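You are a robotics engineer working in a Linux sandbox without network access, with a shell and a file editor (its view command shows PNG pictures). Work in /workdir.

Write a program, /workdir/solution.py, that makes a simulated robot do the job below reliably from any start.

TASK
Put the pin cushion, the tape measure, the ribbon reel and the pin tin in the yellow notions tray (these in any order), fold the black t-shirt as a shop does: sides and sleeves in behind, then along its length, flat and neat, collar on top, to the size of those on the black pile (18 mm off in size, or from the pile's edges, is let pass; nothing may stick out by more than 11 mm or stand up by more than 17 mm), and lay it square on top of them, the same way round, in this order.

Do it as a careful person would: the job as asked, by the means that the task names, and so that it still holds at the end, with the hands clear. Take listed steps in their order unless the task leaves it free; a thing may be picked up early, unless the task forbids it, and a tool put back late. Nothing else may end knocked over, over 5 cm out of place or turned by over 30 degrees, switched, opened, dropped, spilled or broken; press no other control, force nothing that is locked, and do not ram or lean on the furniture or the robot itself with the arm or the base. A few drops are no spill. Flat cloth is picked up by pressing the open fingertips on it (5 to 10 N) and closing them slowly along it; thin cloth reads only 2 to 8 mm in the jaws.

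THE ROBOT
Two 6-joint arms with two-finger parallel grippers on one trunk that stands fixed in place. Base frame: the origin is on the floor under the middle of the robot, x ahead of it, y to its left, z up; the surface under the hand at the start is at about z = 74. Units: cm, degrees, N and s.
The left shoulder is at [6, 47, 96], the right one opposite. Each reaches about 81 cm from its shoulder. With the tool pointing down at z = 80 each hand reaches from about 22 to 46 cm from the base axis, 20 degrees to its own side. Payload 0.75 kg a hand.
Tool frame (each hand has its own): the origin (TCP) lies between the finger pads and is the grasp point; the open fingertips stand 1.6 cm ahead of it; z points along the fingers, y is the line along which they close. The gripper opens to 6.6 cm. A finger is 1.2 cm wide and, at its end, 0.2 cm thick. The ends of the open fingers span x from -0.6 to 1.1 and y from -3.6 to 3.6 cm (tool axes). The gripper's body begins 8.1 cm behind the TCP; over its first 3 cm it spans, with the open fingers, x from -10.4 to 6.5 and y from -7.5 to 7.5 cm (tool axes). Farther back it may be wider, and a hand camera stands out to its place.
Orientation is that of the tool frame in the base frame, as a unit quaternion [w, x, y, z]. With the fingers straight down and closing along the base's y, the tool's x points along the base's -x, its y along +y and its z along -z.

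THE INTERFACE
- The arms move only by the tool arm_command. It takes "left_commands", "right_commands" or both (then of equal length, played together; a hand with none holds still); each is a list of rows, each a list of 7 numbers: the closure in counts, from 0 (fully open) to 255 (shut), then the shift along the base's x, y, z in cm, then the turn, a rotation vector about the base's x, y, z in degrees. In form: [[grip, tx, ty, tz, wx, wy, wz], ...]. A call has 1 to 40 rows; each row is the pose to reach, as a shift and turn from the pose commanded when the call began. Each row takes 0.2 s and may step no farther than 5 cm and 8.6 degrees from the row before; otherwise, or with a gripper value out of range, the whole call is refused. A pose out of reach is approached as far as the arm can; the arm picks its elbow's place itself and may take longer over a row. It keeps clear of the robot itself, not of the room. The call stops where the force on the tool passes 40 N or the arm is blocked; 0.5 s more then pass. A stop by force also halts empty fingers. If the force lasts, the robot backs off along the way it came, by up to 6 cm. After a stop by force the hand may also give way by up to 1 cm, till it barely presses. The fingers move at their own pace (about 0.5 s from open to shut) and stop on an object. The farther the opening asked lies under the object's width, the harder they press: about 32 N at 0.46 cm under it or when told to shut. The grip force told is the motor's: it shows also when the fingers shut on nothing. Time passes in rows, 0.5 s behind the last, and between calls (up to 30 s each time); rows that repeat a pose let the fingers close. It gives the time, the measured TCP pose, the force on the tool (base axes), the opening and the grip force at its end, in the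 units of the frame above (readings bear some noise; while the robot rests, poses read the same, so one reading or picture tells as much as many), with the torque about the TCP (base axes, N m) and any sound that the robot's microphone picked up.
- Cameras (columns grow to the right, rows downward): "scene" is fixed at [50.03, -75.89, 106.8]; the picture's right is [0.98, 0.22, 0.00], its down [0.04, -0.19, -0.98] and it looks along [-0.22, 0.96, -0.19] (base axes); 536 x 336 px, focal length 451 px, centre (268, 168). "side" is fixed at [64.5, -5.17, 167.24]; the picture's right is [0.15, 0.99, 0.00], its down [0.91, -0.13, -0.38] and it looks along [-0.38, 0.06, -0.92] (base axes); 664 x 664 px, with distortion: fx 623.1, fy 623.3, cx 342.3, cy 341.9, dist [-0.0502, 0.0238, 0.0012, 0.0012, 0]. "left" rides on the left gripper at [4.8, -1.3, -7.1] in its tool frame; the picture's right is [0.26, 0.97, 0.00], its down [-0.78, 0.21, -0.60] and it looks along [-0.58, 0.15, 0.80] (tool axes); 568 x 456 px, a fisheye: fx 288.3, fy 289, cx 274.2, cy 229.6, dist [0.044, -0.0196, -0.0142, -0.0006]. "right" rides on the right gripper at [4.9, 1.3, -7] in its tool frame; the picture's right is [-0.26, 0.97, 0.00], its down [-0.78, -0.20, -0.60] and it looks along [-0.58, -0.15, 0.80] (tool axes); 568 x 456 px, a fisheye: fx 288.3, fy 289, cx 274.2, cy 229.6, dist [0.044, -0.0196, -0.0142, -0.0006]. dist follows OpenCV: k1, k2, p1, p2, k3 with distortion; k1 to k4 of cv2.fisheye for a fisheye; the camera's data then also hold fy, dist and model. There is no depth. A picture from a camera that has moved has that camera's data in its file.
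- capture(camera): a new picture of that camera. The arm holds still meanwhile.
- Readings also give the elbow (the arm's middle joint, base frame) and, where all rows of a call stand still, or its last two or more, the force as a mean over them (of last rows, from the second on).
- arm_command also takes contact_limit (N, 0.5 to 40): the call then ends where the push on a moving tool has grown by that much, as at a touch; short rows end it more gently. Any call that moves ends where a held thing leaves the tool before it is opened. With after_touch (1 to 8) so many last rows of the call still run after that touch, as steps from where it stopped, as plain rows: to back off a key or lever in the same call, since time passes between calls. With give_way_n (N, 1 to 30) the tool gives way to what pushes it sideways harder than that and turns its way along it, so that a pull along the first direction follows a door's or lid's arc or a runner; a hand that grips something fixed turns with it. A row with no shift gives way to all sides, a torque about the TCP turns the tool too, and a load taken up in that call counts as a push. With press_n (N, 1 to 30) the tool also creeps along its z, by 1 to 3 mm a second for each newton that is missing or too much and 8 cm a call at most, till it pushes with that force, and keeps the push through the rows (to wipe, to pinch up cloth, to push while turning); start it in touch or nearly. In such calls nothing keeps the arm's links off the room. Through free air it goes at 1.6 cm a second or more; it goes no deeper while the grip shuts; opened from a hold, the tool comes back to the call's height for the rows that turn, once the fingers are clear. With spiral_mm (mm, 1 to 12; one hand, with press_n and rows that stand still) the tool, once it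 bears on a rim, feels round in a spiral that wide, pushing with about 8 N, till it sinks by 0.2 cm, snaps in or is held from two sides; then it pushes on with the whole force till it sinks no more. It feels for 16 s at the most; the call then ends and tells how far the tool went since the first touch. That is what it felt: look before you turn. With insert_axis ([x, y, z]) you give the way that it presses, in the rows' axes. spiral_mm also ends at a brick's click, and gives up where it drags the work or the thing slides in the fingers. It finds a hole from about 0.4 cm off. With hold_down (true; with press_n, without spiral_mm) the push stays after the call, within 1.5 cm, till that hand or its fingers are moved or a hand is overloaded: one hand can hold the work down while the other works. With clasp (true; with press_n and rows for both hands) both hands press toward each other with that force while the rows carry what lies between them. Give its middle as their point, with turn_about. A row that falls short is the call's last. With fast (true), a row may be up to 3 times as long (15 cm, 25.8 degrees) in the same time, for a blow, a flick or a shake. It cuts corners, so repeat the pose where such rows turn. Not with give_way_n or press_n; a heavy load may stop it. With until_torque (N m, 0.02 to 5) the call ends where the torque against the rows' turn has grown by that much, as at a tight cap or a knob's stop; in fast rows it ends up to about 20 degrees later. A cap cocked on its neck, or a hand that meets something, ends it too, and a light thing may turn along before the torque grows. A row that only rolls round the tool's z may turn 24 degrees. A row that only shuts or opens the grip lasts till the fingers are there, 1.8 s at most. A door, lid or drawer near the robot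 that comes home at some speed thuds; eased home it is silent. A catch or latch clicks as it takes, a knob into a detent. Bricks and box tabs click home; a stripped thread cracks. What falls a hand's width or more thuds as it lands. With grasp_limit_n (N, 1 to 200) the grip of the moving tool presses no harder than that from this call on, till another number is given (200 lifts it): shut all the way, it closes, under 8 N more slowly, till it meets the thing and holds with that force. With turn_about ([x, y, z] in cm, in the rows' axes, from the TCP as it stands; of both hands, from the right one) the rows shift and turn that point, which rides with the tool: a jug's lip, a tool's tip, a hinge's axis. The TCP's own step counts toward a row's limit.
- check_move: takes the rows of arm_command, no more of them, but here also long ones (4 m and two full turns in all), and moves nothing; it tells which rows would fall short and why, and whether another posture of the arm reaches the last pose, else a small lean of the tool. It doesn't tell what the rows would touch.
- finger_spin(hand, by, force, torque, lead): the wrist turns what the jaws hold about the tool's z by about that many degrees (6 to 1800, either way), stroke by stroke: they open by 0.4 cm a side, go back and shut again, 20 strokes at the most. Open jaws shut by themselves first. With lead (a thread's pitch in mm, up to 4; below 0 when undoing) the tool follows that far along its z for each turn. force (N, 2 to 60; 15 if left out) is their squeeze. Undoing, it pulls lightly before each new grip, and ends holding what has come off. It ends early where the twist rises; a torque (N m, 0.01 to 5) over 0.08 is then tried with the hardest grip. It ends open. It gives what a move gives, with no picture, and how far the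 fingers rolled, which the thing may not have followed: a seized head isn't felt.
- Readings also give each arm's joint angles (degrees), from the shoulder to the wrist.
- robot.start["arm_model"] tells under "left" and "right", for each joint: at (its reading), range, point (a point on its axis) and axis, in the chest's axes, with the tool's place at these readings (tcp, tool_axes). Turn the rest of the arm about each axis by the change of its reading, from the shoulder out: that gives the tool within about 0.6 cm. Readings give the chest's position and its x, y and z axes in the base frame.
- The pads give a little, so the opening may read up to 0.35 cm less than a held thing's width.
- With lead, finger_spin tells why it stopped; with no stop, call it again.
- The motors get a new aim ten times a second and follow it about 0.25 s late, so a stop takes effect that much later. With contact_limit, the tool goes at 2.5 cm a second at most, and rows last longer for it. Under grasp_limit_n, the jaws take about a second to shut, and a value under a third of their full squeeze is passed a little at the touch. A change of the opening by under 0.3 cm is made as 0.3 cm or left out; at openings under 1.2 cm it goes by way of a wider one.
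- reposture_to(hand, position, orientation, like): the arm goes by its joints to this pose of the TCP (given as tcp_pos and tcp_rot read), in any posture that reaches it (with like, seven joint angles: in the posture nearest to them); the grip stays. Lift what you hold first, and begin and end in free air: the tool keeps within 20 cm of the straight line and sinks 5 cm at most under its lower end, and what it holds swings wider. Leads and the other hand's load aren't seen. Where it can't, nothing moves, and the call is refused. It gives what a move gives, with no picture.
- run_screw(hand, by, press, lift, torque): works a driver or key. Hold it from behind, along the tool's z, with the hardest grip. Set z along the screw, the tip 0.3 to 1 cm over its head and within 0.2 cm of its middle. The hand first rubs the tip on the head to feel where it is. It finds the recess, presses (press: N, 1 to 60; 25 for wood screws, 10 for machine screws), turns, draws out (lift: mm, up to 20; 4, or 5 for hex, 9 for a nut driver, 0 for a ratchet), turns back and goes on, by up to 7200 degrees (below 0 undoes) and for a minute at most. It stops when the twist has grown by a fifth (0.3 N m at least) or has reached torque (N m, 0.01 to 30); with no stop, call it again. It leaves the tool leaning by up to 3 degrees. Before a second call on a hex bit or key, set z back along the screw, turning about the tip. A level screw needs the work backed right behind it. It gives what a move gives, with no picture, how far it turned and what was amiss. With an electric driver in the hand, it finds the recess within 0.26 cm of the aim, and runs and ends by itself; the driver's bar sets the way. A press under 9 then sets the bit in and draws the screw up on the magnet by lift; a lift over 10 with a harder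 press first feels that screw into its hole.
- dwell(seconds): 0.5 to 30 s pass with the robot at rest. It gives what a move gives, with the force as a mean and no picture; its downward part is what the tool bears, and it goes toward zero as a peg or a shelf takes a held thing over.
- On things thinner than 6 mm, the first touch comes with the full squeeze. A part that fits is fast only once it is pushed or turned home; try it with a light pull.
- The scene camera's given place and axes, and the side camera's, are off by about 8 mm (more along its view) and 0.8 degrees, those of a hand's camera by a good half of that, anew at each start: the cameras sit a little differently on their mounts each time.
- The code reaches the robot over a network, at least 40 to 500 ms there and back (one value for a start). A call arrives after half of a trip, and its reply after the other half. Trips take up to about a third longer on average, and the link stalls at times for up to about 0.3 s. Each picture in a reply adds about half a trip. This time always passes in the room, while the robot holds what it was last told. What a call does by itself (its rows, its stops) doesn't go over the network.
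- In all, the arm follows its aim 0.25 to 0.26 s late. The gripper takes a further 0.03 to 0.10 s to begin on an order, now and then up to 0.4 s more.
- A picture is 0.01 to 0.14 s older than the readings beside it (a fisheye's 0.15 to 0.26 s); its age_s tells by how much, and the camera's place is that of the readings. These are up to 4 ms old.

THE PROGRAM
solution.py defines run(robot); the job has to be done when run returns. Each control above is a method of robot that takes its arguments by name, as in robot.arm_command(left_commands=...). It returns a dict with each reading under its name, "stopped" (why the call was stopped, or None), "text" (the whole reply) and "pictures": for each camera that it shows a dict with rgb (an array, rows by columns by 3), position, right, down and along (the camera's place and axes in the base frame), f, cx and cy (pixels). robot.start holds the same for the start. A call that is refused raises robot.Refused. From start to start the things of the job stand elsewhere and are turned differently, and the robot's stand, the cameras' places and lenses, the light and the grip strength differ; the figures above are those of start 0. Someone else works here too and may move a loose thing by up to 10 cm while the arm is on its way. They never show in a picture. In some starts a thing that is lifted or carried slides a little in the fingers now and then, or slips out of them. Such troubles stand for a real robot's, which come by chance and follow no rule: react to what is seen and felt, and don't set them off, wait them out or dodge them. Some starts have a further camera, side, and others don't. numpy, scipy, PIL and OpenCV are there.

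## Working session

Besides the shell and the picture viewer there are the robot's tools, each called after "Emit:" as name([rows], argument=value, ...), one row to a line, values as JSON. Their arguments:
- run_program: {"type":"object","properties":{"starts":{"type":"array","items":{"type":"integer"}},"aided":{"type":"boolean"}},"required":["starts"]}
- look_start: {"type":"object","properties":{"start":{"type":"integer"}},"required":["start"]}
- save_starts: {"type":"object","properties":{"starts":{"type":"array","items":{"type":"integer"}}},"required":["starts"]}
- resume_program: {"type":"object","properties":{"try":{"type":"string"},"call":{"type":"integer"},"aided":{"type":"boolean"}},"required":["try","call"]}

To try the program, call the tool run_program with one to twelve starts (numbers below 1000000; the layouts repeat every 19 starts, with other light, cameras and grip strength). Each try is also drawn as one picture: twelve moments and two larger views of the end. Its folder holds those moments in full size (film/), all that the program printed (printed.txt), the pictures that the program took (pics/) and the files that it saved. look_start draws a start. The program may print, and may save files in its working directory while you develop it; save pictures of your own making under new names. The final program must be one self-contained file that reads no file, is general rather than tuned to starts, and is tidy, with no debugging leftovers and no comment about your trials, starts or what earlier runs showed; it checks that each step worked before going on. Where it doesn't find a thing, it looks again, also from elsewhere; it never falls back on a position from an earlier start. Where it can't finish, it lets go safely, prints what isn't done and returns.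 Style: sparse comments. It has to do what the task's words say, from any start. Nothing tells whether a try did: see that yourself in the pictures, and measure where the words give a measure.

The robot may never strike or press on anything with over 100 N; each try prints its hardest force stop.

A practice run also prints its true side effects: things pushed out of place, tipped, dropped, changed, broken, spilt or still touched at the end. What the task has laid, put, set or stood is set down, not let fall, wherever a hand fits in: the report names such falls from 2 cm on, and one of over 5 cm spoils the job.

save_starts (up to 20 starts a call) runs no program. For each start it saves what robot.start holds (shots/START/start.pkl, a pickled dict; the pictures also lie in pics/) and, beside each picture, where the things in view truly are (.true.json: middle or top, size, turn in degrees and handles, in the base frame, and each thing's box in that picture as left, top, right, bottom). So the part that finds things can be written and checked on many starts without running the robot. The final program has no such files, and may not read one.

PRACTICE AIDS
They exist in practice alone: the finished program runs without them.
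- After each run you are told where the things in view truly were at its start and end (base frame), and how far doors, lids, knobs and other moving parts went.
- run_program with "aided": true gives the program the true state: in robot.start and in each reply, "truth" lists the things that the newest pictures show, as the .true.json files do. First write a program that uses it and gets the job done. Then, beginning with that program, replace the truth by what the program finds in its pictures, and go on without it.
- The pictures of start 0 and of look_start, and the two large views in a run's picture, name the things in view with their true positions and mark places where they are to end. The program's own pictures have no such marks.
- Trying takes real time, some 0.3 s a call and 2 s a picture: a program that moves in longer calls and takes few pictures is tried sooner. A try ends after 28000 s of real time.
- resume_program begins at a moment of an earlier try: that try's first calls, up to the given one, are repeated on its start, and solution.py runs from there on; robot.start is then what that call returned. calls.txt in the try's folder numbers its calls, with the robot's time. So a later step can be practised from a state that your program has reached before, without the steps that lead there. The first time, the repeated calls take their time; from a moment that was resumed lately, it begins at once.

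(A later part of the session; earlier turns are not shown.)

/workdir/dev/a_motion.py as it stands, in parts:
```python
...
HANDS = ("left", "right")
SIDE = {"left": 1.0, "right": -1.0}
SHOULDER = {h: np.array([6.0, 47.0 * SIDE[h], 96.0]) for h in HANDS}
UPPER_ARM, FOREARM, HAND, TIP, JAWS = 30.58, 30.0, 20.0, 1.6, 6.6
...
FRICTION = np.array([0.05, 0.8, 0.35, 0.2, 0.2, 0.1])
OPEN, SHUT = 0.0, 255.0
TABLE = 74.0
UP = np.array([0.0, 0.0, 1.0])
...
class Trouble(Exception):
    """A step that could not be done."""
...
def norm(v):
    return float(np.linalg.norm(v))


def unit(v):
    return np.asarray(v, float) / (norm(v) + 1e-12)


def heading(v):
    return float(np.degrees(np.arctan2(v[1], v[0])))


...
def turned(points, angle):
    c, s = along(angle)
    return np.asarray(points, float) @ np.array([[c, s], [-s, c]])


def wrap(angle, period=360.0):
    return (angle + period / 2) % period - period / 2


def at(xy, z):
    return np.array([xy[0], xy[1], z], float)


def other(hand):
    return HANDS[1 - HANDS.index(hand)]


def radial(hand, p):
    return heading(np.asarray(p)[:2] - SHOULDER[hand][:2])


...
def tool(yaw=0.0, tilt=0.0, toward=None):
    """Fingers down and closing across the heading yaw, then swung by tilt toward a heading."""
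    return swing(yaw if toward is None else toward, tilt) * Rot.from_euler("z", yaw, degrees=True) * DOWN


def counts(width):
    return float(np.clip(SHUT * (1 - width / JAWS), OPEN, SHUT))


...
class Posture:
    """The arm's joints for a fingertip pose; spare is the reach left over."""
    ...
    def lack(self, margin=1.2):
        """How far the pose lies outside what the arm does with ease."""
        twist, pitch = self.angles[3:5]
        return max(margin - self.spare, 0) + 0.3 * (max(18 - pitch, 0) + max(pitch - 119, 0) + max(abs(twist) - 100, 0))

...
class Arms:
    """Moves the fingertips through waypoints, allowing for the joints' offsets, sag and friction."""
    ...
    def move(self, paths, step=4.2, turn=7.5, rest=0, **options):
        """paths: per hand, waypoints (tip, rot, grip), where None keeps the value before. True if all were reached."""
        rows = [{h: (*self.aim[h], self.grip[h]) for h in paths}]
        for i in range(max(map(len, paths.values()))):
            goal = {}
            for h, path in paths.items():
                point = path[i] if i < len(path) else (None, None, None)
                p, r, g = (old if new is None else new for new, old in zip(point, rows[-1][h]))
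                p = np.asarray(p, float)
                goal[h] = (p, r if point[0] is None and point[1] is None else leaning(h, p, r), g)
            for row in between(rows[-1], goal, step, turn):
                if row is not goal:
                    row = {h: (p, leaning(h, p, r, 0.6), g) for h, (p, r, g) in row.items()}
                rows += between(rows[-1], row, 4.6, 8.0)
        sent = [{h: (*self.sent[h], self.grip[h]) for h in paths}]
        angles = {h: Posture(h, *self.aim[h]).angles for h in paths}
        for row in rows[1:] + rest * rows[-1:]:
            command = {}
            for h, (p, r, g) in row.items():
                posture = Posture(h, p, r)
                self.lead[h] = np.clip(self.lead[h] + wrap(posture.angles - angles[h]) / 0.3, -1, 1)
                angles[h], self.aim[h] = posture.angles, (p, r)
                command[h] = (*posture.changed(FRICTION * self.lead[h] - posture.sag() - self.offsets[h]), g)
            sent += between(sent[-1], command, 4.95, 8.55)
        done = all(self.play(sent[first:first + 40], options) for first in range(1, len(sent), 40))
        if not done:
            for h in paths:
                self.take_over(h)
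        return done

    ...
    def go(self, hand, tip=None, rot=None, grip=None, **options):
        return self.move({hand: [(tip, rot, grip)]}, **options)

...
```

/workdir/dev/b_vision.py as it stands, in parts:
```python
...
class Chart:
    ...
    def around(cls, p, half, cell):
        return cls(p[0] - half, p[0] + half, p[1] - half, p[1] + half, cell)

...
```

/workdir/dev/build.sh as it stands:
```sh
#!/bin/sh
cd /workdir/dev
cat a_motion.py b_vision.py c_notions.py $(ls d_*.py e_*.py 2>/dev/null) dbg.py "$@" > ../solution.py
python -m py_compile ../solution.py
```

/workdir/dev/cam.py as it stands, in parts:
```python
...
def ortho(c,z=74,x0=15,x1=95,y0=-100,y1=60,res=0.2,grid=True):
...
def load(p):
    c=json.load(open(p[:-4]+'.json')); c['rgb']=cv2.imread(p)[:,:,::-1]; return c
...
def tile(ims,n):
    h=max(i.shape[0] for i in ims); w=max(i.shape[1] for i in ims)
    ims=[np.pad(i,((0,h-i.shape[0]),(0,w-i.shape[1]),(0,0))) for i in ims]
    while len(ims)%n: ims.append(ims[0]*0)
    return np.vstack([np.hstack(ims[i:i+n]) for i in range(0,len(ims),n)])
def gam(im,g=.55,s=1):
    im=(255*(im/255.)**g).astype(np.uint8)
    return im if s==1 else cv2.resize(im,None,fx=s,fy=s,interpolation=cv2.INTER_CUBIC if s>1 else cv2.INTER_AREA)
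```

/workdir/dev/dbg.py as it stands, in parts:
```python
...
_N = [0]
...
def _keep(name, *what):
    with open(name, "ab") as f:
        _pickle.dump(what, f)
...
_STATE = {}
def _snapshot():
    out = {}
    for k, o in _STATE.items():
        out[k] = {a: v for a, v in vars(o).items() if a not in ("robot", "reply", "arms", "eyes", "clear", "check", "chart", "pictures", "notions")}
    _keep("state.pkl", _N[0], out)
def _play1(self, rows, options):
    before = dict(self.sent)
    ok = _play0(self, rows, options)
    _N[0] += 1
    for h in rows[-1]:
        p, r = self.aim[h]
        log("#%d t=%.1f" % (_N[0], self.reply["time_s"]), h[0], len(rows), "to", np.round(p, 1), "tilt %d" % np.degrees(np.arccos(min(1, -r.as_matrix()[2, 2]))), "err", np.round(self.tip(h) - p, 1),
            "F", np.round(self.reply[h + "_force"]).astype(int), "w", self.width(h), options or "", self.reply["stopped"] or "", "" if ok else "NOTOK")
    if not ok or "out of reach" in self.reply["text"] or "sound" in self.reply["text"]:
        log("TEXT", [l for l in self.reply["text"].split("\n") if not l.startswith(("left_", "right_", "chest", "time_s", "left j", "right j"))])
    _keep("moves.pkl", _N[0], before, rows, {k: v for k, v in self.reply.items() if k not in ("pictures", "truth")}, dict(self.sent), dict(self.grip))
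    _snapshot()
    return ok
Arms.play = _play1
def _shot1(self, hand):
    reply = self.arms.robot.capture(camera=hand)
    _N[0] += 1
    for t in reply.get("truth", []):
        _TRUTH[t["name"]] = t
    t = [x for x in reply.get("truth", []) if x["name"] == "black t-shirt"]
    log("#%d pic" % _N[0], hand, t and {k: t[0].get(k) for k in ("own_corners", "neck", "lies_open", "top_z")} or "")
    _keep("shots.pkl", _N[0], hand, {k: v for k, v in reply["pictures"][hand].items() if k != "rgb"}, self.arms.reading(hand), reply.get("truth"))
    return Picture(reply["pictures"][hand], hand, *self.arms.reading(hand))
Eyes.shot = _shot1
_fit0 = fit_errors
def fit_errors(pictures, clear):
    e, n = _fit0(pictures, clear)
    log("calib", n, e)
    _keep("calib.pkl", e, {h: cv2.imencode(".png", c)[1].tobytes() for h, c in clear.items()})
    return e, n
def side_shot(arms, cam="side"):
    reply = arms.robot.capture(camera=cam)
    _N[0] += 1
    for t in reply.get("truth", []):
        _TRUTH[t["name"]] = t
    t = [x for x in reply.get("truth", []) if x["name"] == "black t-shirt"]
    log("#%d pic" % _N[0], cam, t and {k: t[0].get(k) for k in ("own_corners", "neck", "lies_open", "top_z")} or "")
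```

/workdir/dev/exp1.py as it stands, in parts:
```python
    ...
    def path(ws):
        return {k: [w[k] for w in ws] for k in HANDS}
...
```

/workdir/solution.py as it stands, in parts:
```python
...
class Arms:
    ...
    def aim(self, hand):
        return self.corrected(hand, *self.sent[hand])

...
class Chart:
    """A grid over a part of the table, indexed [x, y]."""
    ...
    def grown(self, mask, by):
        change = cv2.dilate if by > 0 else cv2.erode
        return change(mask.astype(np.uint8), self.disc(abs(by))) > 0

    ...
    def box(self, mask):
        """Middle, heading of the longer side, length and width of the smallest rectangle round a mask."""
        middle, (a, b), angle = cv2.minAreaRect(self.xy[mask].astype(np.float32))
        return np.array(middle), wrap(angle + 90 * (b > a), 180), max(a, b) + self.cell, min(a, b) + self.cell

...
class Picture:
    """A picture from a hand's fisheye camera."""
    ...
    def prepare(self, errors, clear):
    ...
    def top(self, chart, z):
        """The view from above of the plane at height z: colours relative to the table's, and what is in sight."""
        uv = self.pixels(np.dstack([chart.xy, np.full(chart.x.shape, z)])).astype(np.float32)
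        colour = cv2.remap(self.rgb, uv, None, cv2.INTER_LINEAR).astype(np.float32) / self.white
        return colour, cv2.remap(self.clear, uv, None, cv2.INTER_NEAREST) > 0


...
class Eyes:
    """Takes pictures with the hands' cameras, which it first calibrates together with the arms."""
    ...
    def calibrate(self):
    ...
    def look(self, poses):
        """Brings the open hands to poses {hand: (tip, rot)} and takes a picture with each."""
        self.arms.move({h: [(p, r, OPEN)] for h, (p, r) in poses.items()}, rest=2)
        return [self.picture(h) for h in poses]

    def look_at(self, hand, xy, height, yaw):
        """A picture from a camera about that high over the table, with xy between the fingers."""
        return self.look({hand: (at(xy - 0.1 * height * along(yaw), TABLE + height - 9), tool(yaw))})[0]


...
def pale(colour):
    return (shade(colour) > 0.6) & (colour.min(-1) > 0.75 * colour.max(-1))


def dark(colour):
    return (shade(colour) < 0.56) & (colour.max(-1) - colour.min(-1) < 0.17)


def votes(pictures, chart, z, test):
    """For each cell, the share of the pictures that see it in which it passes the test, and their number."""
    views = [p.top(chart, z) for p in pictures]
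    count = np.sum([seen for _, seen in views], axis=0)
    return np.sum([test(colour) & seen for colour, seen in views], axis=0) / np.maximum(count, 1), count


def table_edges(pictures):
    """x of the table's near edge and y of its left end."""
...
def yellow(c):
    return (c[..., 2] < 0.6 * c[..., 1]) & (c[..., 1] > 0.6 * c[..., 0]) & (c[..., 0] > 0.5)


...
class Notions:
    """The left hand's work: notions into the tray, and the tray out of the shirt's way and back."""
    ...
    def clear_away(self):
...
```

```bash
cd /workdir; cat > tmp/ld.py <<'E'
import sys,glob,pickle,time,os
exec(open('solution.py').read())
log=print; _keep=lambda *a:0
sys.path.insert(0,'dev')
from cam import tile,gam
def recs(f):
    out=[]
    with open(f,'rb') as fh:
        while True:
            try: out.append(pickle.load(fh))
            except EOFError: return out
def pics(d):
    """{call: Picture} of a run, calibrated; .truth attached"""
    e,cl=recs(d+'/calib.pkl')[-1]; cl={h:cv2.imdecode(np.frombuffer(c,np.uint8),0) for h,c in cl.items()}
    fs=[f for f in sorted(glob.glob(d+'/pics/*.png')) if '/000' not in f and ('left' in f or 'right' in f)]
    out={}; R=recs(d+'/shots.pkl')
    for f,(n,h,data,reading,truth) in zip(fs[len(fs)-len(R):],R):
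        data['rgb']=cv2.imread(f)[:,:,::-1]; p=Picture(data,h,*reading).prepare(e[h],cl[h]); p.truth={t['name']:t for t in truth or []}; p.file=f; out[n]=p
    return out
def show(colour,seen=None,g=.6):
    im=(np.clip(colour*.8,0,1)**g*255).astype(np.uint8)
    if seen is not None: im[~seen]=(40,0,60)
    return np.ascontiguousarray(im[::-1,::-1,::-1])
def px(ch,p):
    i=(np.asarray(p)[...,:2]-ch.origin)/ch.cell
    return np.round(np.stack([ch.x.shape[1]-1-i[...,1],ch.x.shape[0]-1-i[...,0]],-1)).astype(int)
def grid(im,ch,step=10):
    for x in range(-100,100,step):
        for y in range(-100,100,step): cv2.drawMarker(im,tuple(px(ch,(x,y)).tolist()),(0,0,255),cv2.MARKER_CROSS,3)
        cv2.putText(im,str(x),(0,int(px(ch,(x,0))[1])),0,.35,(0,0,255)); cv2.putText(im,str(x),(int(px(ch,(0,x))[0])-6,9),0,.35,(0,0,255))
    return im
E
cat > tmp/t.py <<'E'
exec(open('tmp/ld.py').read())
ims=[]
for s in (1,4,12,15):
    P=pics(f'runs/008_start{s}'); ks=sorted(P)[:16]
    ch=Chart(22,82,-90,-25,.2)
    for k in ks[1:6:2]: ims.append(grid(show(*P[k].top(ch,80.2)),ch))
cv2.imwrite('tmp/a.png',tile(ims,6))
E
python tmp/t.py && echo ok
```

```text
ok
```

View /workdir/tmp/a.png

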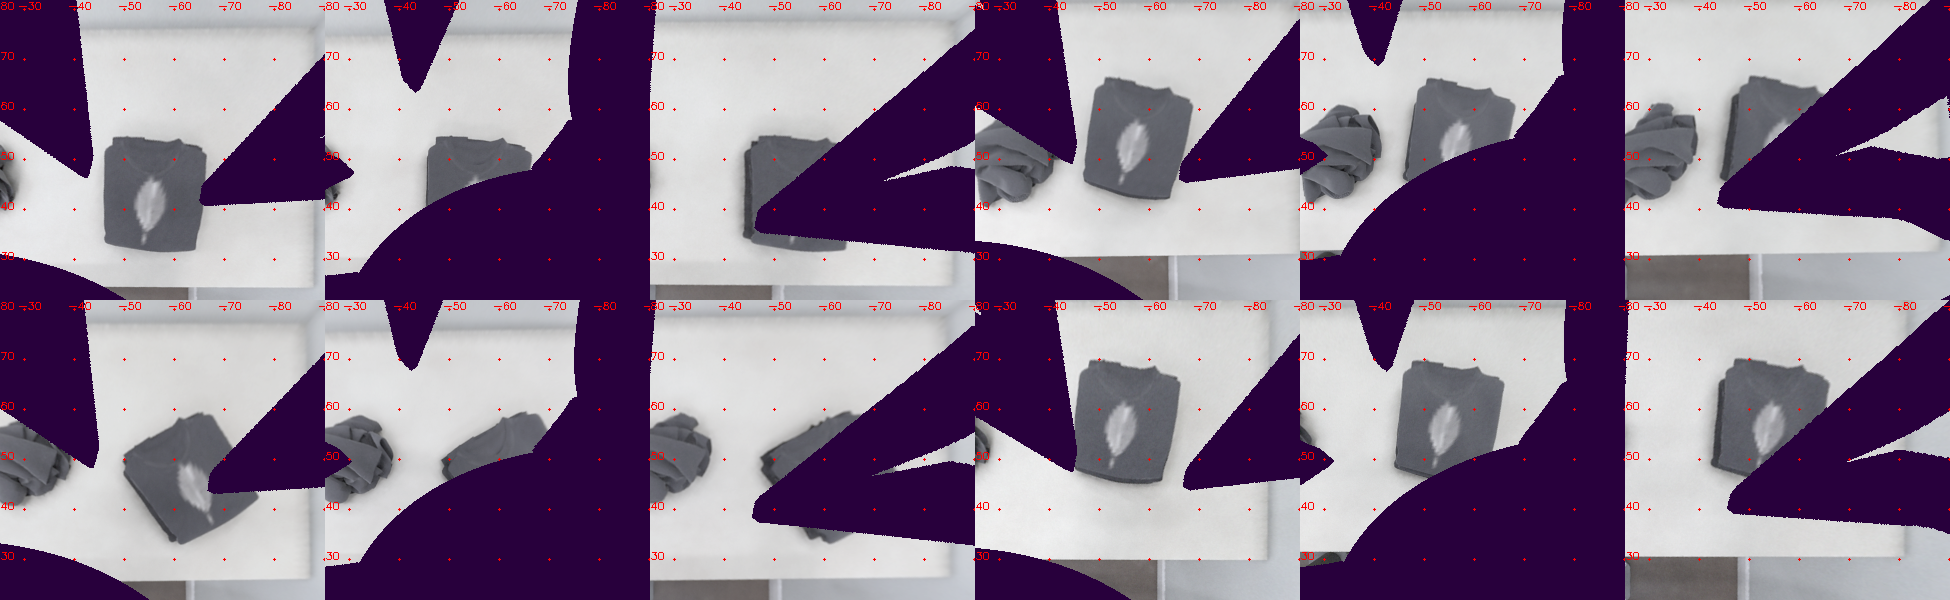

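```bash
cd /workdir; cat > tmp/t.py <<'E'
exec(open('tmp/ld.py').read())
ims=[]
for s in (1,4):
    P=pics(f'runs/008_start{s}'); p=P[3]
    t=[x for x in recs(f'runs/008_start{s}/shots.pkl')[1][4] if x['name'].startswith('folded')][0]
    ch=Chart.around(t['centre'],16,.06)
    c,seen=p.top(ch,79.3); im=show(c*2,seen,.9)
    q=turned(np.array([[1,1],[1,-1],[-1,-1],[-1,1]])*np.array(t['size'][:2])/2,t['yaw'])+t['centre'][:2]
    cv2.polylines(im,[px(ch,q)],True,(0,0,255)); ims.append(im); print(t)
cv2.imwrite('tmp/a.png',tile(ims,2))
E
python tmp/t.py && echo ok
```

```text
{'name': 'folded black t-shirt', 'centre': [44.3, -55.8, 79.2], 'size': [21.5, 24.4, 2.1], 'yaw': -94.0, 'tilt': 0, 'foot_top_z': [78.1, 80.2]}
{'name': 'folded black t-shirt', 'centre': [54.2, -58.6, 79.2], 'size': [21.5, 24.4, 2.1], 'yaw': -102.0, 'tilt': 0, 'foot_top_z': [78.1, 80.2]}
ok
```

View /workdir/tmp/a.png

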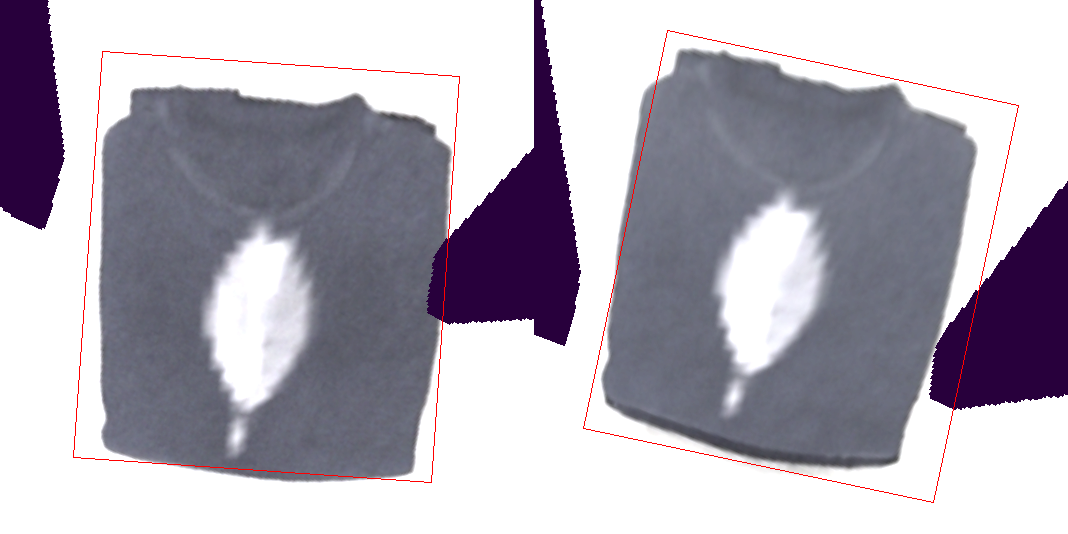

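```bash
cd /workdir; cat > dev/d_cloth.py <<'E'


# ---------------------------------------------------------------- handling cloth

PILE_HEIGHT = 6.2
SQUARE = np.array([[1, 1], [1, -1], [-1, -1], [-1, 1]])


def level_tool(hand, xy, yaw, z=TABLE):
    """The orientation nearest to tool(yaw), either way round, that reaches xy with both fingertips level."""
    outward = radial(hand, xy)
    turn = wrap(yaw - outward, 180)
    for share in (1, 0.8, 0.6, 0.4, 0.2, 0):
        for tilt in range(0, 46 if share == 0 else 40, 3):
            rot = tool(outward + share * turn, tilt)
            if Posture(hand, at(xy, z), rot).lack(1.5) == 0:
                return rot
    return tool(outward, 45)


def outline(chart, mask):
    contour = max(cv2.findContours(mask.astype(np.uint8), cv2.RETR_EXTERNAL, cv2.CHAIN_APPROX_NONE)[0], key=len)
    return chart.xy[contour[:, 0, 1], contour[:, 0, 0]]


class Cloth:
    """Sees the shirt on the table, pinches it up and lets it go."""

    def __init__(self, arms, eyes, pictures, near):
        self.arms, self.eyes, self.near = arms, eyes, near
        self.chart = Chart(near + 0.3, near + 58, -55, 48, 0.3)
        chart = Chart(near + 1, near + 58, -88, 25, 0.4)
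        share, count = votes(pictures, chart, TABLE + 1, lambda colour: ~pale(colour) & ~yellow(colour))
        solid = ndimage.binary_fill_holes((share > 0.85) & (count > 1))
        blobs = sorted(chart.blobs(chart.grown(chart.grown(solid, -4), 4), 120)[:2], key=lambda b: chart.y[b].mean())
        if len(blobs) < 2:
            raise Trouble("the shirt and the pile could not be told apart")
        middle, yaw, length, width = chart.box(blobs[0])
        self.pile = middle + turned(SQUARE * [length / 2, width / 2], yaw)
        self.heap = chart.xy[blobs[1]].mean(0)

    def without_pile(self, picture, chart):
        scale = (picture.place[2] - TABLE) / (picture.place[2] - TABLE - PILE_HEIGHT)
        corners = np.vstack([self.pile, picture.place[:2] + scale * (self.pile - picture.place[:2])])
        cells = cv2.convexHull(np.round((corners - chart.origin)[:, ::-1] / chart.cell).astype(np.int32))
        return ~chart.grown(cv2.fillConvexPoly(np.zeros(chart.x.shape, np.uint8), cells, 1), 1.2)

    def silhouette(self, pictures, z=TABLE + 0.3):
        """Sets the shirt's mask on the chart, and the mask of its print."""
        chart = self.chart
        black, bright = np.zeros((2, *chart.x.shape), bool)
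        for p in pictures:
            colour, seen = p.top(chart, z)
            seen &= self.without_pile(p, chart)
            black |= seen & dark(colour)
            bright |= seen & ~dark(colour)
        black &= ~bright
        blobs = chart.blobs(chart.grown(chart.grown(black, -0.4), 0.4), 40)
        if not blobs:
            raise Trouble("the shirt is not to be seen")
        self.mask = blobs[0]
        self.print = chart.grown(chart.grown(self.mask & bright, -0.6), 0.6)
        return self.mask

    def lookout(self, hand):
        return np.array([max(self.near + 9, 33), 14 * SIDE[hand], 112]), tool(-15 * SIDE[hand])

    def survey(self):
        return self.silhouette(self.eyes.look({h: self.lookout(h) for h in HANDS}))

    def pinch(self, grasps, opening=JAWS, z=TABLE, press=0.7):
        """grasps: {hand: (xy, yaw)}. Presses the open fingertips on the cloth and shuts them; True if all hold some."""
        paths = {}
        for h, (xy, yaw) in grasps.items():
            rot = level_tool(h, xy, yaw, z)
            z0 = z + 0.9 * np.hypot(*rot.apply([0, 0, 1.0])[:2])
            paths[h] = [(at(xy, z0 + 7), rot, counts(opening)), (at(xy, z0 + 2), rot, None), (at(xy, z0 + 0.6), rot, None),
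                        (at(xy, z0 - press), rot, None), STILL, STILL, (None, None, SHUT)]
        self.arms.move(paths, grasp_limit_n=200)
        return all(self.arms.width(h) > 0.04 for h in grasps)

    def let_go(self, hands, opening=4.0, lift=7.0):
        self.arms.move({h: [(None, None, counts(opening)), (self.arms.aim[h][0] + lift * UP, None, None)] for h in hands})

    def corner(self, direction):
        """The place to pinch at the silhouette's far end in a direction."""
        edge = outline(self.chart, self.mask)
        tip = edge[np.argmax(edge @ direction)]
        around = self.mask & (np.linalg.norm(self.chart.xy - tip, axis=-1) < 4)
        inward = unit(self.chart.xy[around].mean(0) - tip)
        return tip + 1.6 * inward, heading(inward)

    def trail(self, hand):
        """Lets the shirt hang from one hand and draws it out over the table; returns where to pinch its lowest point."""
        s, free, arms = SIDE[hand], other(hand), self.arms
        x = self.near + 18
        top, end = np.array([x, -4 * s, 131]), np.array([x - 9, 36 * s, 90])
        rot = tool(radial(hand, top), 50)
        arms.move({hand: [(arms.aim[hand][0] + 8 * UP, None, None), (top, rot, None), STILL, STILL, (top - 7 * UP, None, None),
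                          (end, tool(radial(hand, end), 15), None)],
                   free: [(at(arms.aim[free][0], max(arms.aim[free][0][2], 96)), None, OPEN), ((x - 12, -36 * s, 104), tool(), None),
                          STILL, STILL, STILL, ((x - 4, -9 * s, 101), tool(40 * s), None)]}, rest=2)
        self.silhouette([self.eyes.picture(free)])
        xy, yaw = self.corner(unit(top[:2] - end[:2]))
        return xy, yaw, arms.tip(hand)

    def take_from_heap(self):
        hand = "right" if self.heap[1] < 0 else "left"
        picture = self.eyes.look_at(hand, self.heap, 38, 10 * -SIDE[hand])
        edge = outline(self.chart, self.silhouette([picture]))
        middle = self.chart.xy[self.mask].mean(0)
        edge = edge[np.linalg.norm(edge - SHOULDER[hand][:2], axis=1) < 66]
        tip = edge[np.argmax(np.linalg.norm(edge - middle, axis=1))]
        self.pinch({hand: self.corner(unit(tip - middle))})
        return hand
E
sed -i 's/^OPEN, SHUT = 0.0, 255.0/OPEN, SHUT = 0.0, 255.0\nSTILL = (None, None, None)/; s/point = path\[i\] if i < len(path) else (None, None, None)/point = path[i] if i < len(path) else STILL/' dev/a_motion.py
python - <<'E'
s=open('/workdir/dev/dbg.py').read()
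old=s[s.index("def _snapshot"):s.index("def _play1")]
new='''def _snapshot():
    out = {}
    for k, o in _STATE.items():
        out[k] = (type(o).__name__, {a: v for a, v in vars(o).items() if a not in ("robot", "arms", "eyes", "clear", "check", "mask", "print", "pictures", "notions")})
        d = out[k][1]
        if "reply" in d: d["reply"] = {a: v for a, v in d["reply"].items() if a not in ("pictures", "truth", "text", "arm_model")}
        if "chart" in d: c = d["chart"]; d["chart"] = (c.x[0, 0], c.x[-1, 0] + c.cell / 2, c.y[0, 0], c.y[0, -1] + c.cell / 2, c.cell)
    _keep("state.pkl", _N[0], out)
def restore(robot, **classes):
    import base64
    n, state, (e, cl) = _pickle.loads(base64.b64decode(_RESUME))
    _N[0] = n
    _keep("calib.pkl", e, cl)
    for k, (cls, d) in state.items():
        o = _STATE[k] = object.__new__(classes.get(k) or globals()[cls])
        vars(o).update(d)
        if "chart" in d: o.chart = Chart(*d["chart"])
    for k, o in _STATE.items():
        if k != "arms": o.arms = _STATE["arms"]
        if k not in ("arms", "eyes"): o.eyes = _STATE["eyes"]
    _STATE["arms"].robot = robot
    _STATE["eyes"].clear = {h: cv2.imdecode(np.frombuffer(c, np.uint8), 0) for h, c in cl.items()}
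    return _STATE
def begin(robot, cls):
    arms = _STATE["arms"] = Arms(robot)
    eyes = _STATE["eyes"] = Eyes(arms)
    pictures = eyes.calibrate()
    near, left_end = table_edges(pictures)
    notions = _STATE["notions"] = Notions(arms, eyes, pictures, near, left_end)
    cloth = _STATE["cloth"] = cls(arms, eyes, pictures, near)
    log("table", near, left_end, "pile", cloth.pile, "heap", cloth.heap)
    arms.go("right", (30, -40, 108), tool(0))
    notions.clear_away()
    arms.go("left", (32, 34, 104), tool(0))
    log("NOTIONS DONE")
    return _STATE
'''
s=s.replace(old,new)
open('/workdir/dev/dbg.py','w').write(s)
E
cat > dev/resume.py <<'E'
"""usage: resume.py RUNDIR CALL exp.py -> builds solution.py with the state after that call"""
import sys,pickle,base64,subprocess
def recs(f):
    out=[]
    with open(f,'rb') as fh:
        while True:
            try: out.append(pickle.load(fh))
            except EOFError: return out
d,n=sys.argv[1],int(sys.argv[2])
st=[s for s in recs(d+'/state.pkl') if s[0]<=n][-1][1]
open('/workdir/dev/_resume.py','w').write('\n_RESUME = %r\n'%base64.b64encode(pickle.dumps((n,st,recs(d+'/calib.pkl')[-1]))))
subprocess.run(['/workdir/dev/build.sh','_resume.py']+sys.argv[3:],check=True)
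E
cat > dev/exp4.py <<'E'


def run(robot):
    S = begin(robot, Cloth)
    c, arms = S["cloth"], S["arms"]
    hand = c.take_from_heap()
    for k in range(2):
        xy, yaw, held = c.trail(hand)
        log("tip", xy, yaw, held)
        side_shot(arms)
        hand = other(hand)
        c.pinch({hand: (xy, yaw)})
        if k == 0:
            arms.go(other(hand), grip=OPEN)
    d, hgt = norm(held[:2] - xy), held[2] - TABLE
    span = np.hypot(d, hgt) + 1.0
    log("span", d, hgt, span)
    def both(x, z, tilt):
        return {h: ((x, s * span / 2, z), tool(-50 * s, tilt), None) for h, s in SIDE.items()}
    x0 = c.near + 6
    ws = [{h: (at(arms.aim[h][0], 100), None, None) for h in HANDS}, both(46, 116, 40), both(x0 + 32, 112, 45), both(x0, 76, 15)]
    arms.move({h: [w[h] for w in ws] for h in HANDS})
    c.let_go(HANDS)
    c.survey()
    side_shot(arms)
E
dev/build.sh exp4.py
```

```text
(no output)
```

Emit:
run_program(starts=[1,4,12], aided=true)

```text
start 1: the program ran to its end; ended at 188 s after 98 calls; force stops 3, the hardest at 40 N; side effects: none; picture: runs/009_start1/film.png
truly, at the start (base frame, cm): pin cushion middle [52.1, 26.9, 75.6], turned -74.0 degrees; yellow notions tray top [65.8, 16.6, 74.4], turned 86.0 degrees; tape measure middle [50.6, 7.1, 75.0], turned -40.0 degrees; ribbon reel middle [36.3, 27.0, 75.1], turned -54.0 degrees; pin tin middle [30.4, 12.7, 75.0], turned -86.0 degrees; black t-shirt middle [47.7, -14.0, 77.0], its own corners (two of the hem, then the upper outer ends) [[40.9, -9.6, 74.2], [45.7, -16.4, 74.4], [43.8, -21.8, 74.1], [45.3, -3.8, 74.1]], the middle of its top edge [56.2, -19.5, 74.9], 18% lying open
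truly, at the end (base frame, cm): pin cushion middle [68.8, 35.6, 76.0], turned -59.0 degrees; yellow notions tray top [64.9, 38.9, 74.4], turned 90.0 degrees; tape measure middle [68.9, 43.1, 75.4], turned 0.0 degrees; ribbon reel middle [62.1, 35.6, 75.5], turned -29.0 degrees; pin tin middle [62.1, 42.8, 75.4], turned -5.0 degrees; black t-shirt middle [42.2, -0.7, 74.9], its own corners (two of the hem, then the upper outer ends) [[53.2, 4.0, 75.4], [30.5, 26.7, 74.2], [60.5, 11.7, 74.1], [31.6, -26.3, 74.6]], the middle of its top edge [50.2, -12.8, 74.1], 57% lying open

start 4: the program ran to its end; ended at 160 s after 100 calls; force stops 3, the hardest at 40 N; side effects: none; picture: runs/009_start4/film.png
truly, at the start (base frame, cm): pin cushion middle [43.3, 22.3, 75.6], turned -124.0 degrees; yellow notions tray top [62.5, 7.5, 74.4], turned 89.0 degrees; tape measure middle [36.3, 7.7, 75.0], turned -33.0 degrees; ribbon reel middle [34.8, 20.1, 75.1], turned -114.0 degrees; pin tin middle [47.8, 2.2, 75.0], turned -110.0 degrees; black t-shirt middle [52.1, -31.8, 77.0], its own corners (two of the hem, then the upper outer ends) [[44.0, -32.1, 74.2], [51.8, -34.9, 74.4], [53.3, -40.4, 74.1], [44.2, -24.8, 74.1]], the middle of its top edge [62.3, -31.4, 74.9], 18% lying open; notions tray middle [62.5, 7.5, 75.5], turned -91.0 degrees
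truly, at the end (base frame, cm): pin cushion middle [68.2, 36.4, 76.0], turned -100.0 degrees; yellow notions tray top [64.4, 39.6, 74.4], turned 91.0 degrees; tape measure middle [68.2, 43.3, 75.4], turned 18.0 degrees; ribbon reel middle [61.4, 36.3, 75.5], turned -82.0 degrees; pin tin middle [60.9, 43.4, 75.4], turned -94.0 degrees; black t-shirt middle [43.3, -5.9, 75.0], its own corners (two of the hem, then the upper outer ends) [[41.5, -25.4, 74.2], [54.8, -6.4, 74.6], [36.3, 22.7, 74.8], [50.1, -24.4, 74.6]], the middle of its top edge [53.2, 2.8, 74.4], 46% lying open

start 12: the program ran to its end; ended at 165 s after 93 calls; force stops 2, the hardest at 40 N; side effects: none; picture: runs/009_start12/film.png
truly, at the start (base frame, cm): pin cushion middle [39.6, 26.7, 75.6], turned -80.0 degrees; yellow notions tray top [58.1, 24.5, 74.4], turned 63.0 degrees; tape measure middle [30.6, 8.0, 75.0], turned -65.0 degrees; ribbon reel middle [33.3, 19.4, 75.1], turned -96.0 degrees; pin tin middle [41.5, 5.8, 75.0], turned -82.0 degrees; black t-shirt middle [51.2, -27.8, 77.0], its own corners (two of the hem, then the upper outer ends) [[43.7, -25.1, 74.2], [49.9, -30.5, 74.4], [49.3, -36.2, 74.1], [46.5, -18.4, 74.1]], the middle of its top edge [60.9, -31.1, 74.9], 18% lying open; notions tray middle [58.1, 24.5, 75.5], turned -117.0 degrees
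truly, at the end (base frame, cm): pin cushion middle [68.4, 35.8, 76.0], turned -39.0 degrees; yellow notions tray top [64.6, 39.2, 74.4], turned 89.0 degrees; tape measure middle [68.7, 42.5, 75.4], turned -11.0 degrees; ribbon reel middle [61.9, 35.8, 75.5], turned -61.0 degrees; pin tin middle [61.6, 42.7, 75.4], turned -4.0 degrees; black t-shirt middle [40.6, -1.6, 74.9], its own corners (two of the hem, then the upper outer ends) [[61.5, -20.7, 74.2], [63.1, 13.6, 74.9], [30.0, 24.2, 74.8], [32.0, -24.3, 75.1]], the middle of its top edge [30.0, 0.3, 74.2], 68% lying open
```

```bash
cd /workdir; for s in 1 4 12; do echo == $s; sed -n '/NOTIONS DONE/,$p' runs/009_start$s/log.txt | cut -c1-210 | grep -v "pic \(left\|right\)"; done | head -120
cat > tmp/v.py <<'E'
exec(open('tmp/ld.py').read())
import cam
rows=[]
for d in sys.argv[2:]:
    n=int(sys.argv[1])
    fs=[f for f in sorted(glob.glob('runs/'+d+'/pics/*side.png')) if '/000' not in f][-n:]
    rows+=[gam(cam.ortho(cam.load(f),74,15,85,-45,45,.2),.6) for f in fs]
cv2.imwrite('tmp/a.png',tile(rows,n if n>1 else 3))
E
python tmp/v.py 3 009_start1 009_start4 009_start12
```

```text
== 1
[ 192] NOTIONS DONE
[ 195] #81 t=140.8 r 9 to [43.2, -14.7, 103.0] tilt 0 err [-0.1, -0.0, -0.4] F [-3, -4, -3] w 6.59   
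[ 214] #83 t=147.0 r 22 to [43.0, -2.1, 73.3] tilt 0 err [-0.1, 0.0, 0.6] F [-2, -1, 3] w 0.29 {'grasp_limit_n': 200} stopped in row 22 (right hand): the force on the tool passed its limit at 40 N (the readings
[ 214] TEXT ['stops so far: 1, the hardest at 40 N', 'stopped in row 22 (right hand): the force on the tool passed its limit at 40 N (the readings are from after the stop); the commanded pose is now the measure
[ 291] #84 t=155.0 r 35 to [32.0, -36.0, 90.0] tilt 15 err [0.0, -0.2, -0.6] F [0, 1, 1] w 0.29   
[ 291] #84 t=155.0 l 35 to [37.0, 9.0, 101.0] tilt 0 err [0.2, -0.1, -0.6] F [-2, 4, -2] w 6.59   
[ 296] tip [34.52, 2.2] -85.63 [32.03, -36.18, 89.42]
[ 301] #86 pic side {'own_corners': [[37.5, -22.8, 74.1], [35.5, 3.8, 74.2], [45.8, -3.2, 74.1], [31.5, -36.4, 88.3]], 'neck': [33.8, -22.8, 74.2], 'lies_open': 0.31, 'top_z': 92.5}
[ 324] #87 t=159.8 l 14 to [34.5, 2.2, 73.3] tilt 0 err [-0.9, -0.4, 0.9] F [-4, 4, 11] w 5.32 {'grasp_limit_n': 200} stopped in row 14 (left hand): the force on the tool passed its limit at 40 N (the readings 
[ 324] TEXT ['stops so far: 2, the hardest at 40 N', 'stopped in row 14 (left hand): the force on the tool passed its limit at 40 N (the readings are from after the stop); the commanded pose is now the measured
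[ 334] #88 t=161.2 r 1 to [32.0, -36.0, 90.0] tilt 15 err [-0.1, -0.2, -0.7] F [-1, -1, -1] w 6.57   
[ 378] #89 t=169.2 l 35 to [32.0, 36.0, 90.0] tilt 15 err [0.3, -0.1, -0.5] F [0, 0, 0] w 0.29   
[ 378] #89 t=169.2 r 35 to [37.0, -9.0, 101.0] tilt 0 err [0.1, -0.2, -0.4] F [-3, -5, -2] w 6.57   
[ 382] tip [37.76, -12.62] 98.66 [32.32, 35.93, 89.5]
[ 388] #91 pic side {'own_corners': [[40.6, 19.6, 74.2], [32.6, 36.2, 89.0], [36.1, 15.3, 74.1], [38.4, -12.8, 75.4]], 'neck': [48.3, -0.1, 74.8], 'lies_open': 0.36, 'top_z': 90.9}
[ 412] #92 t=174.4 r 15 to [37.8, -12.6, 73.3] tilt 0 err [-0.1, 0.0, 0.7] F [-7, -3, 10] w 4.98 {'grasp_limit_n': 200} stopped in row 15 (right hand): the force on the tool passed its limit at 40 N (the readin
[ 412] TEXT ['stops so far: 3, the hardest at 40 N', 'stopped in row 15 (right hand): the force on the tool passed its limit at 40 N (the readings are from after the stop); the commanded pose is now the measure
[ 412] span 48.85 15.5 52.25
[ 456] #93 t=181.9 l 32 to [29.0, 26.1, 76.0] tilt 10 err [0.4, -0.0, -0.3] F [0, 0, 2] w 0.29   
[ 456] #93 t=181.9 r 32 to [29.0, -26.1, 76.0] tilt 10 err [0.4, -0.4, -0.3] F [1, 1, 2] w 0.17   
[ 465] #94 t=183.5 l 3 to [29.0, 26.1, 83.0] tilt 10 err [0.5, -0.2, -0.0] F [0, 1, -2] w 3.97   
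[ 465] #94 t=183.5 r 3 to [29.0, -26.1, 83.0] tilt 10 err [0.4, -0.2, -0.2] F [0, -1, -2] w 3.97   
[ 468] #95 t=186.4 l 10 to [33.0, 14.0, 112.0] tilt 0 err [0.6, -0.0, -0.1] F [-2, 3, -4] w 6.57   
[ 468] #95 t=186.4 r 10 to [33.0, -14.0, 112.0] tilt 0 err [0.4, -0.1, -0.4] F [-2, -5, -4] w 6.59   
[ 474] #98 pic side {'own_corners': [[53.2, 4.0, 75.4], [30.5, 26.7, 74.2], [60.5, 11.7, 74.1], [31.6, -26.3, 74.6]], 'neck': [50.2, -12.8, 74.1], 'lies_open': 0.57, 'top_z': 78.4}
== 4
[ 175] NOTIONS DONE
[ 177] #83 t=118.1 r 8 to [49.1, -31.9, 103.0] tilt 0 err [-0.0, 0.1, -0.4] F [-5, -2, -2] w 6.6   
[ 184] #85 t=121.8 r 14 to [43.1, -24.0, 73.3] tilt 0 err [0.0, -0.2, 0.7] F [0, -1, 0] w 4.9 {'grasp_limit_n': 200} stopped in row 14 (right hand): the force on the tool passed its limit at 40 N (the readings 
[ 184] TEXT ['stops so far: 1, the hardest at 40 N', 'stopped in row 14 (right hand): the force on the tool passed its limit at 40 N (the readings are from after the stop); the commanded pose is now the measure
[ 276] #86 t=129.8 r 37 to [38.2, -36.0, 90.0] tilt 14 err [-0.1, 0.0, -0.4] F [1, 0, 1] w 0.3   
[ 276] #86 t=129.8 l 37 to [43.2, 9.0, 101.0] tilt 1 err [0.3, 0.1, -0.4] F [-4, 5, -2] w 6.51   
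[ 279] tip [44.56, -1.89] -111.8 [38.17, -35.97, 89.56]
[ 281] #88 pic side {'own_corners': [[46.9, -17.9, 78.2], [42.8, -4.1, 74.2], [43.5, -1.1, 74.6], [38.0, -35.0, 88.8]], 'neck': [48.1, -24.0, 76.9], 'lies_open': 0.26, 'top_z': 92.4}
[ 312] #89 t=134.5 l 18 to [44.6, -1.9, 73.8] tilt 32 err [0.7, -0.2, 0.8] F [-3, 3, 6] w 0.21 {'grasp_limit_n': 200} stopped in row 18 (left hand): the force on the tool passed its limit at 40 N (the readings 
[ 312] TEXT ['stops so far: 2, the hardest at 40 N', 'stopped in row 18 (left hand): the force on the tool passed its limit at 40 N (the readings are from after the stop); the commanded pose is now the measured
[ 320] #90 t=135.7 r 1 to [38.2, -36.0, 90.0] tilt 14 err [-0.1, -0.0, -0.6] F [1, 0, 0] w 6.6   
[ 367] #91 t=143.3 l 35 to [38.2, 36.0, 90.0] tilt 14 err [-0.2, 0.1, -0.4] F [1, 0, 1] w 0.16   
[ 367] #91 t=143.3 r 35 to [43.2, -9.0, 101.0] tilt 1 err [0.1, 0.3, -0.0] F [-4, -4, -3] w 6.6   
[ 369] tip [48.7, -4.64] 113.88 [38.07, 36.09, 89.65]
[ 371] #93 pic side {'own_corners': [[45.8, 5.2, 74.1], [45.4, 10.1, 74.2], [37.8, 35.6, 90.2], [42.3, -0.6, 74.7]], 'neck': [42.6, 12.1, 78.2], 'lies_open': 0.27, 'top_z': 90.9}
[ 394] #94 t=147.9 r 18 to [48.7, -4.6, 73.6] tilt 20 err [0.2, 0.2, 0.7] F [-3, -2, 1] w 0.74 {'grasp_limit_n': 200} stopped in row 18 (right hand): the force on the tool passed its limit at 40 N (the readings
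[ 394] TEXT ['stops so far: 3, the hardest at 40 N', 'stopped in row 18 (right hand): the force on the tool passed its limit at 40 N (the readings are from after the stop); the commanded pose is now the measure
[ 394] span 42.09 15.65 45.9
[ 446] #95 t=155.5 l 35 to [35.2, 23.0, 76.0] tilt 14 err [0.1, 0.1, 0.2] F [-1, 0, 1] w 0.16   
[ 446] #95 t=155.5 r 35 to [35.2, -23.0, 76.0] tilt 14 err [-0.0, -0.0, -0.4] F [1, 1, 1] w 0.16   
[ 456] #96 t=157.0 l 4 to [35.2, 23.0, 83.0] tilt 14 err [0.1, 0.1, 0.4] F [0, 0, -2] w 3.98   
[ 456] #96 t=157.0 r 4 to [35.2, -23.0, 83.0] tilt 14 err [-0.2, -0.1, -0.3] F [0, 0, -2] w 3.96   
[ 459] #97 t=159.6 l 10 to [38.2, 14.0, 112.0] tilt 1 err [-0.1, -0.0, 0.0] F [-4, 3, -3] w 6.6   
[ 459] #97 t=159.6 r 10 to [38.2, -14.0, 112.0] tilt 1 err [-0.2, -0.1, -0.5] F [-4, -4, -3] w 6.6   
[ 464] #100 pic side {'own_corners': [[41.5, -25.4, 74.2], [54.8, -6.4, 74.6], [36.3, 22.7, 74.8], [50.1, -24.4, 74.6]], 'neck': [53.2, 2.8, 74.4], 'lies_open': 0.46, 'top_z': 78.1}
== 12
[ 172] NOTIONS DONE
[ 174] #76 t=118.3 r 8 to [47.7, -28.1, 103.0] tilt 0 err [-0.1, 0.0, -0.5] F [-3, -2, -2] w 6.59   
[ 180] #78 t=122.3 r 15 to [44.9, -16.9, 73.3] tilt 0 err [-0.0, 0.0, 0.9] F [-2, -1, 0] w 6.1 {'grasp_limit_n': 200} stopped in row 15 (right hand): the force on the tool passed its limit at 40 N (the readings
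[ 180] TEXT ['stops so far: 1, the hardest at 40 N', 'stopped in row 15 (right hand): the force on the tool passed its limit at 40 N (the readings are from after the stop); the commanded pose is now the measure
[ 266] #79 t=130.6 r 38 to [32.8, -36.0, 90.0] tilt 14 err [-0.3, 0.0, -0.7] F [1, 0, 1] w 0.21   
[ 266] #79 t=130.6 l 38 to [37.8, 9.0, 101.0] tilt 0 err [0.1, 0.1, -0.4] F [-4, 4, -1] w 6.59   
[ 269] tip [38.96, -0.94] -115.45 [32.49, -35.99, 89.32]
[ 273] #81 pic side {'own_corners': [[41.1, -14.9, 76.8], [38.5, -3.5, 74.2], [38.9, 0.1, 74.3], [31.7, -36.0, 82.3]], 'neck': [44.9, -20.1, 76.8], 'lies_open': 0.27, 'top_z': 91.3}
[ 331] #82 t=140.2 l 18 to [39.0, -0.9, 73.3] tilt 0 err [0.3, -0.8, 0.9] F [-1, 1, 15] w 0.48 {'grasp_limit_n': 200}  
[ 341] #83 t=141.5 r 1 to [32.8, -36.0, 90.0] tilt 14 err [-0.3, -0.1, -0.9] F [0, 0, 1] w 6.59   
[ 388] #84 t=149.4 l 36 to [32.8, 36.0, 90.0] tilt 14 err [0.1, -0.1, -0.6] F [0, 0, 1] w 0.43   
[ 388] #84 t=149.4 r 36 to [37.8, -9.0, 101.0] tilt 0 err [-0.4, -0.3, -0.5] F [-3, -3, -1] w 6.59   
[ 391] tip [38.97, -7.22] 82.02 [32.83, 35.94, 89.43]
[ 394] #86 pic side {'own_corners': [[41.2, -2.4, 74.2], [42.8, 6.6, 76.4], [32.1, 36.2, 89.1], [40.2, -6.8, 74.1]], 'neck': [28.6, 17.8, 74.2], 'lies_open': 0.35, 'top_z': 91.5}
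[ 415] #87 t=153.3 r 13 to [39.0, -7.2, 73.3] tilt 0 err [-0.5, 0.2, 0.8] F [-2, -1, 1] w 4.38 {'grasp_limit_n': 200} stopped in row 13 (right hand): the force on the tool passed its limit at 40 N (the readings
[ 415] TEXT ['stops so far: 2, the hardest at 40 N', 'stopped in row 13 (right hand): the force on the tool passed its limit at 40 N (the readings are from after the stop); the commanded pose is now the measure
[ 415] span 43.59 15.43 47.24
[ 474] #88 t=160.2 l 30 to [29.8, 23.6, 76.0] tilt 10 err [0.2, 0.0, -0.5] F [-1, 0, 0] w 0.43   
[ 474] #88 t=160.2 r 30 to [29.8, -23.6, 76.0] tilt 10 err [0.1, -0.1, -0.4] F [0, 0, 1] w 0.24   
[ 485] #89 t=161.6 l 3 to [29.8, 23.6, 83.0] tilt 10 err [0.2, -0.2, -0.2] F [0, -1, -2] w 4.03   
[ 485] #89 t=161.6 r 3 to [29.8, -23.6, 83.0] tilt 10 err [0.1, -0.0, -0.2] F [-1, -1, -1] w 4.05   
[ 489] #90 t=164.3 l 10 to [33.0, 14.0, 112.0] tilt 0 err [0.4, -0.2, -0.2] F [-3, 3, -3] w 6.57   
[ 489] #90 t=164.3 r 10 to [33.0, -14.0, 112.0] tilt 0 err [0.4, -0.3, -0.5] F [-3, -3, -3] w 6.59   
[ 494] #93 pic side {'own_corners': [[61.5, -20.7, 74.2], [63.1, 13.6, 74.9], [30.0, 24.2, 74.8], [32.0, -24.3, 75.1]], 'neck': [30.0, 0.3, 74.2], 'lies_open': 0.68, 'top_z': 78.0}
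```

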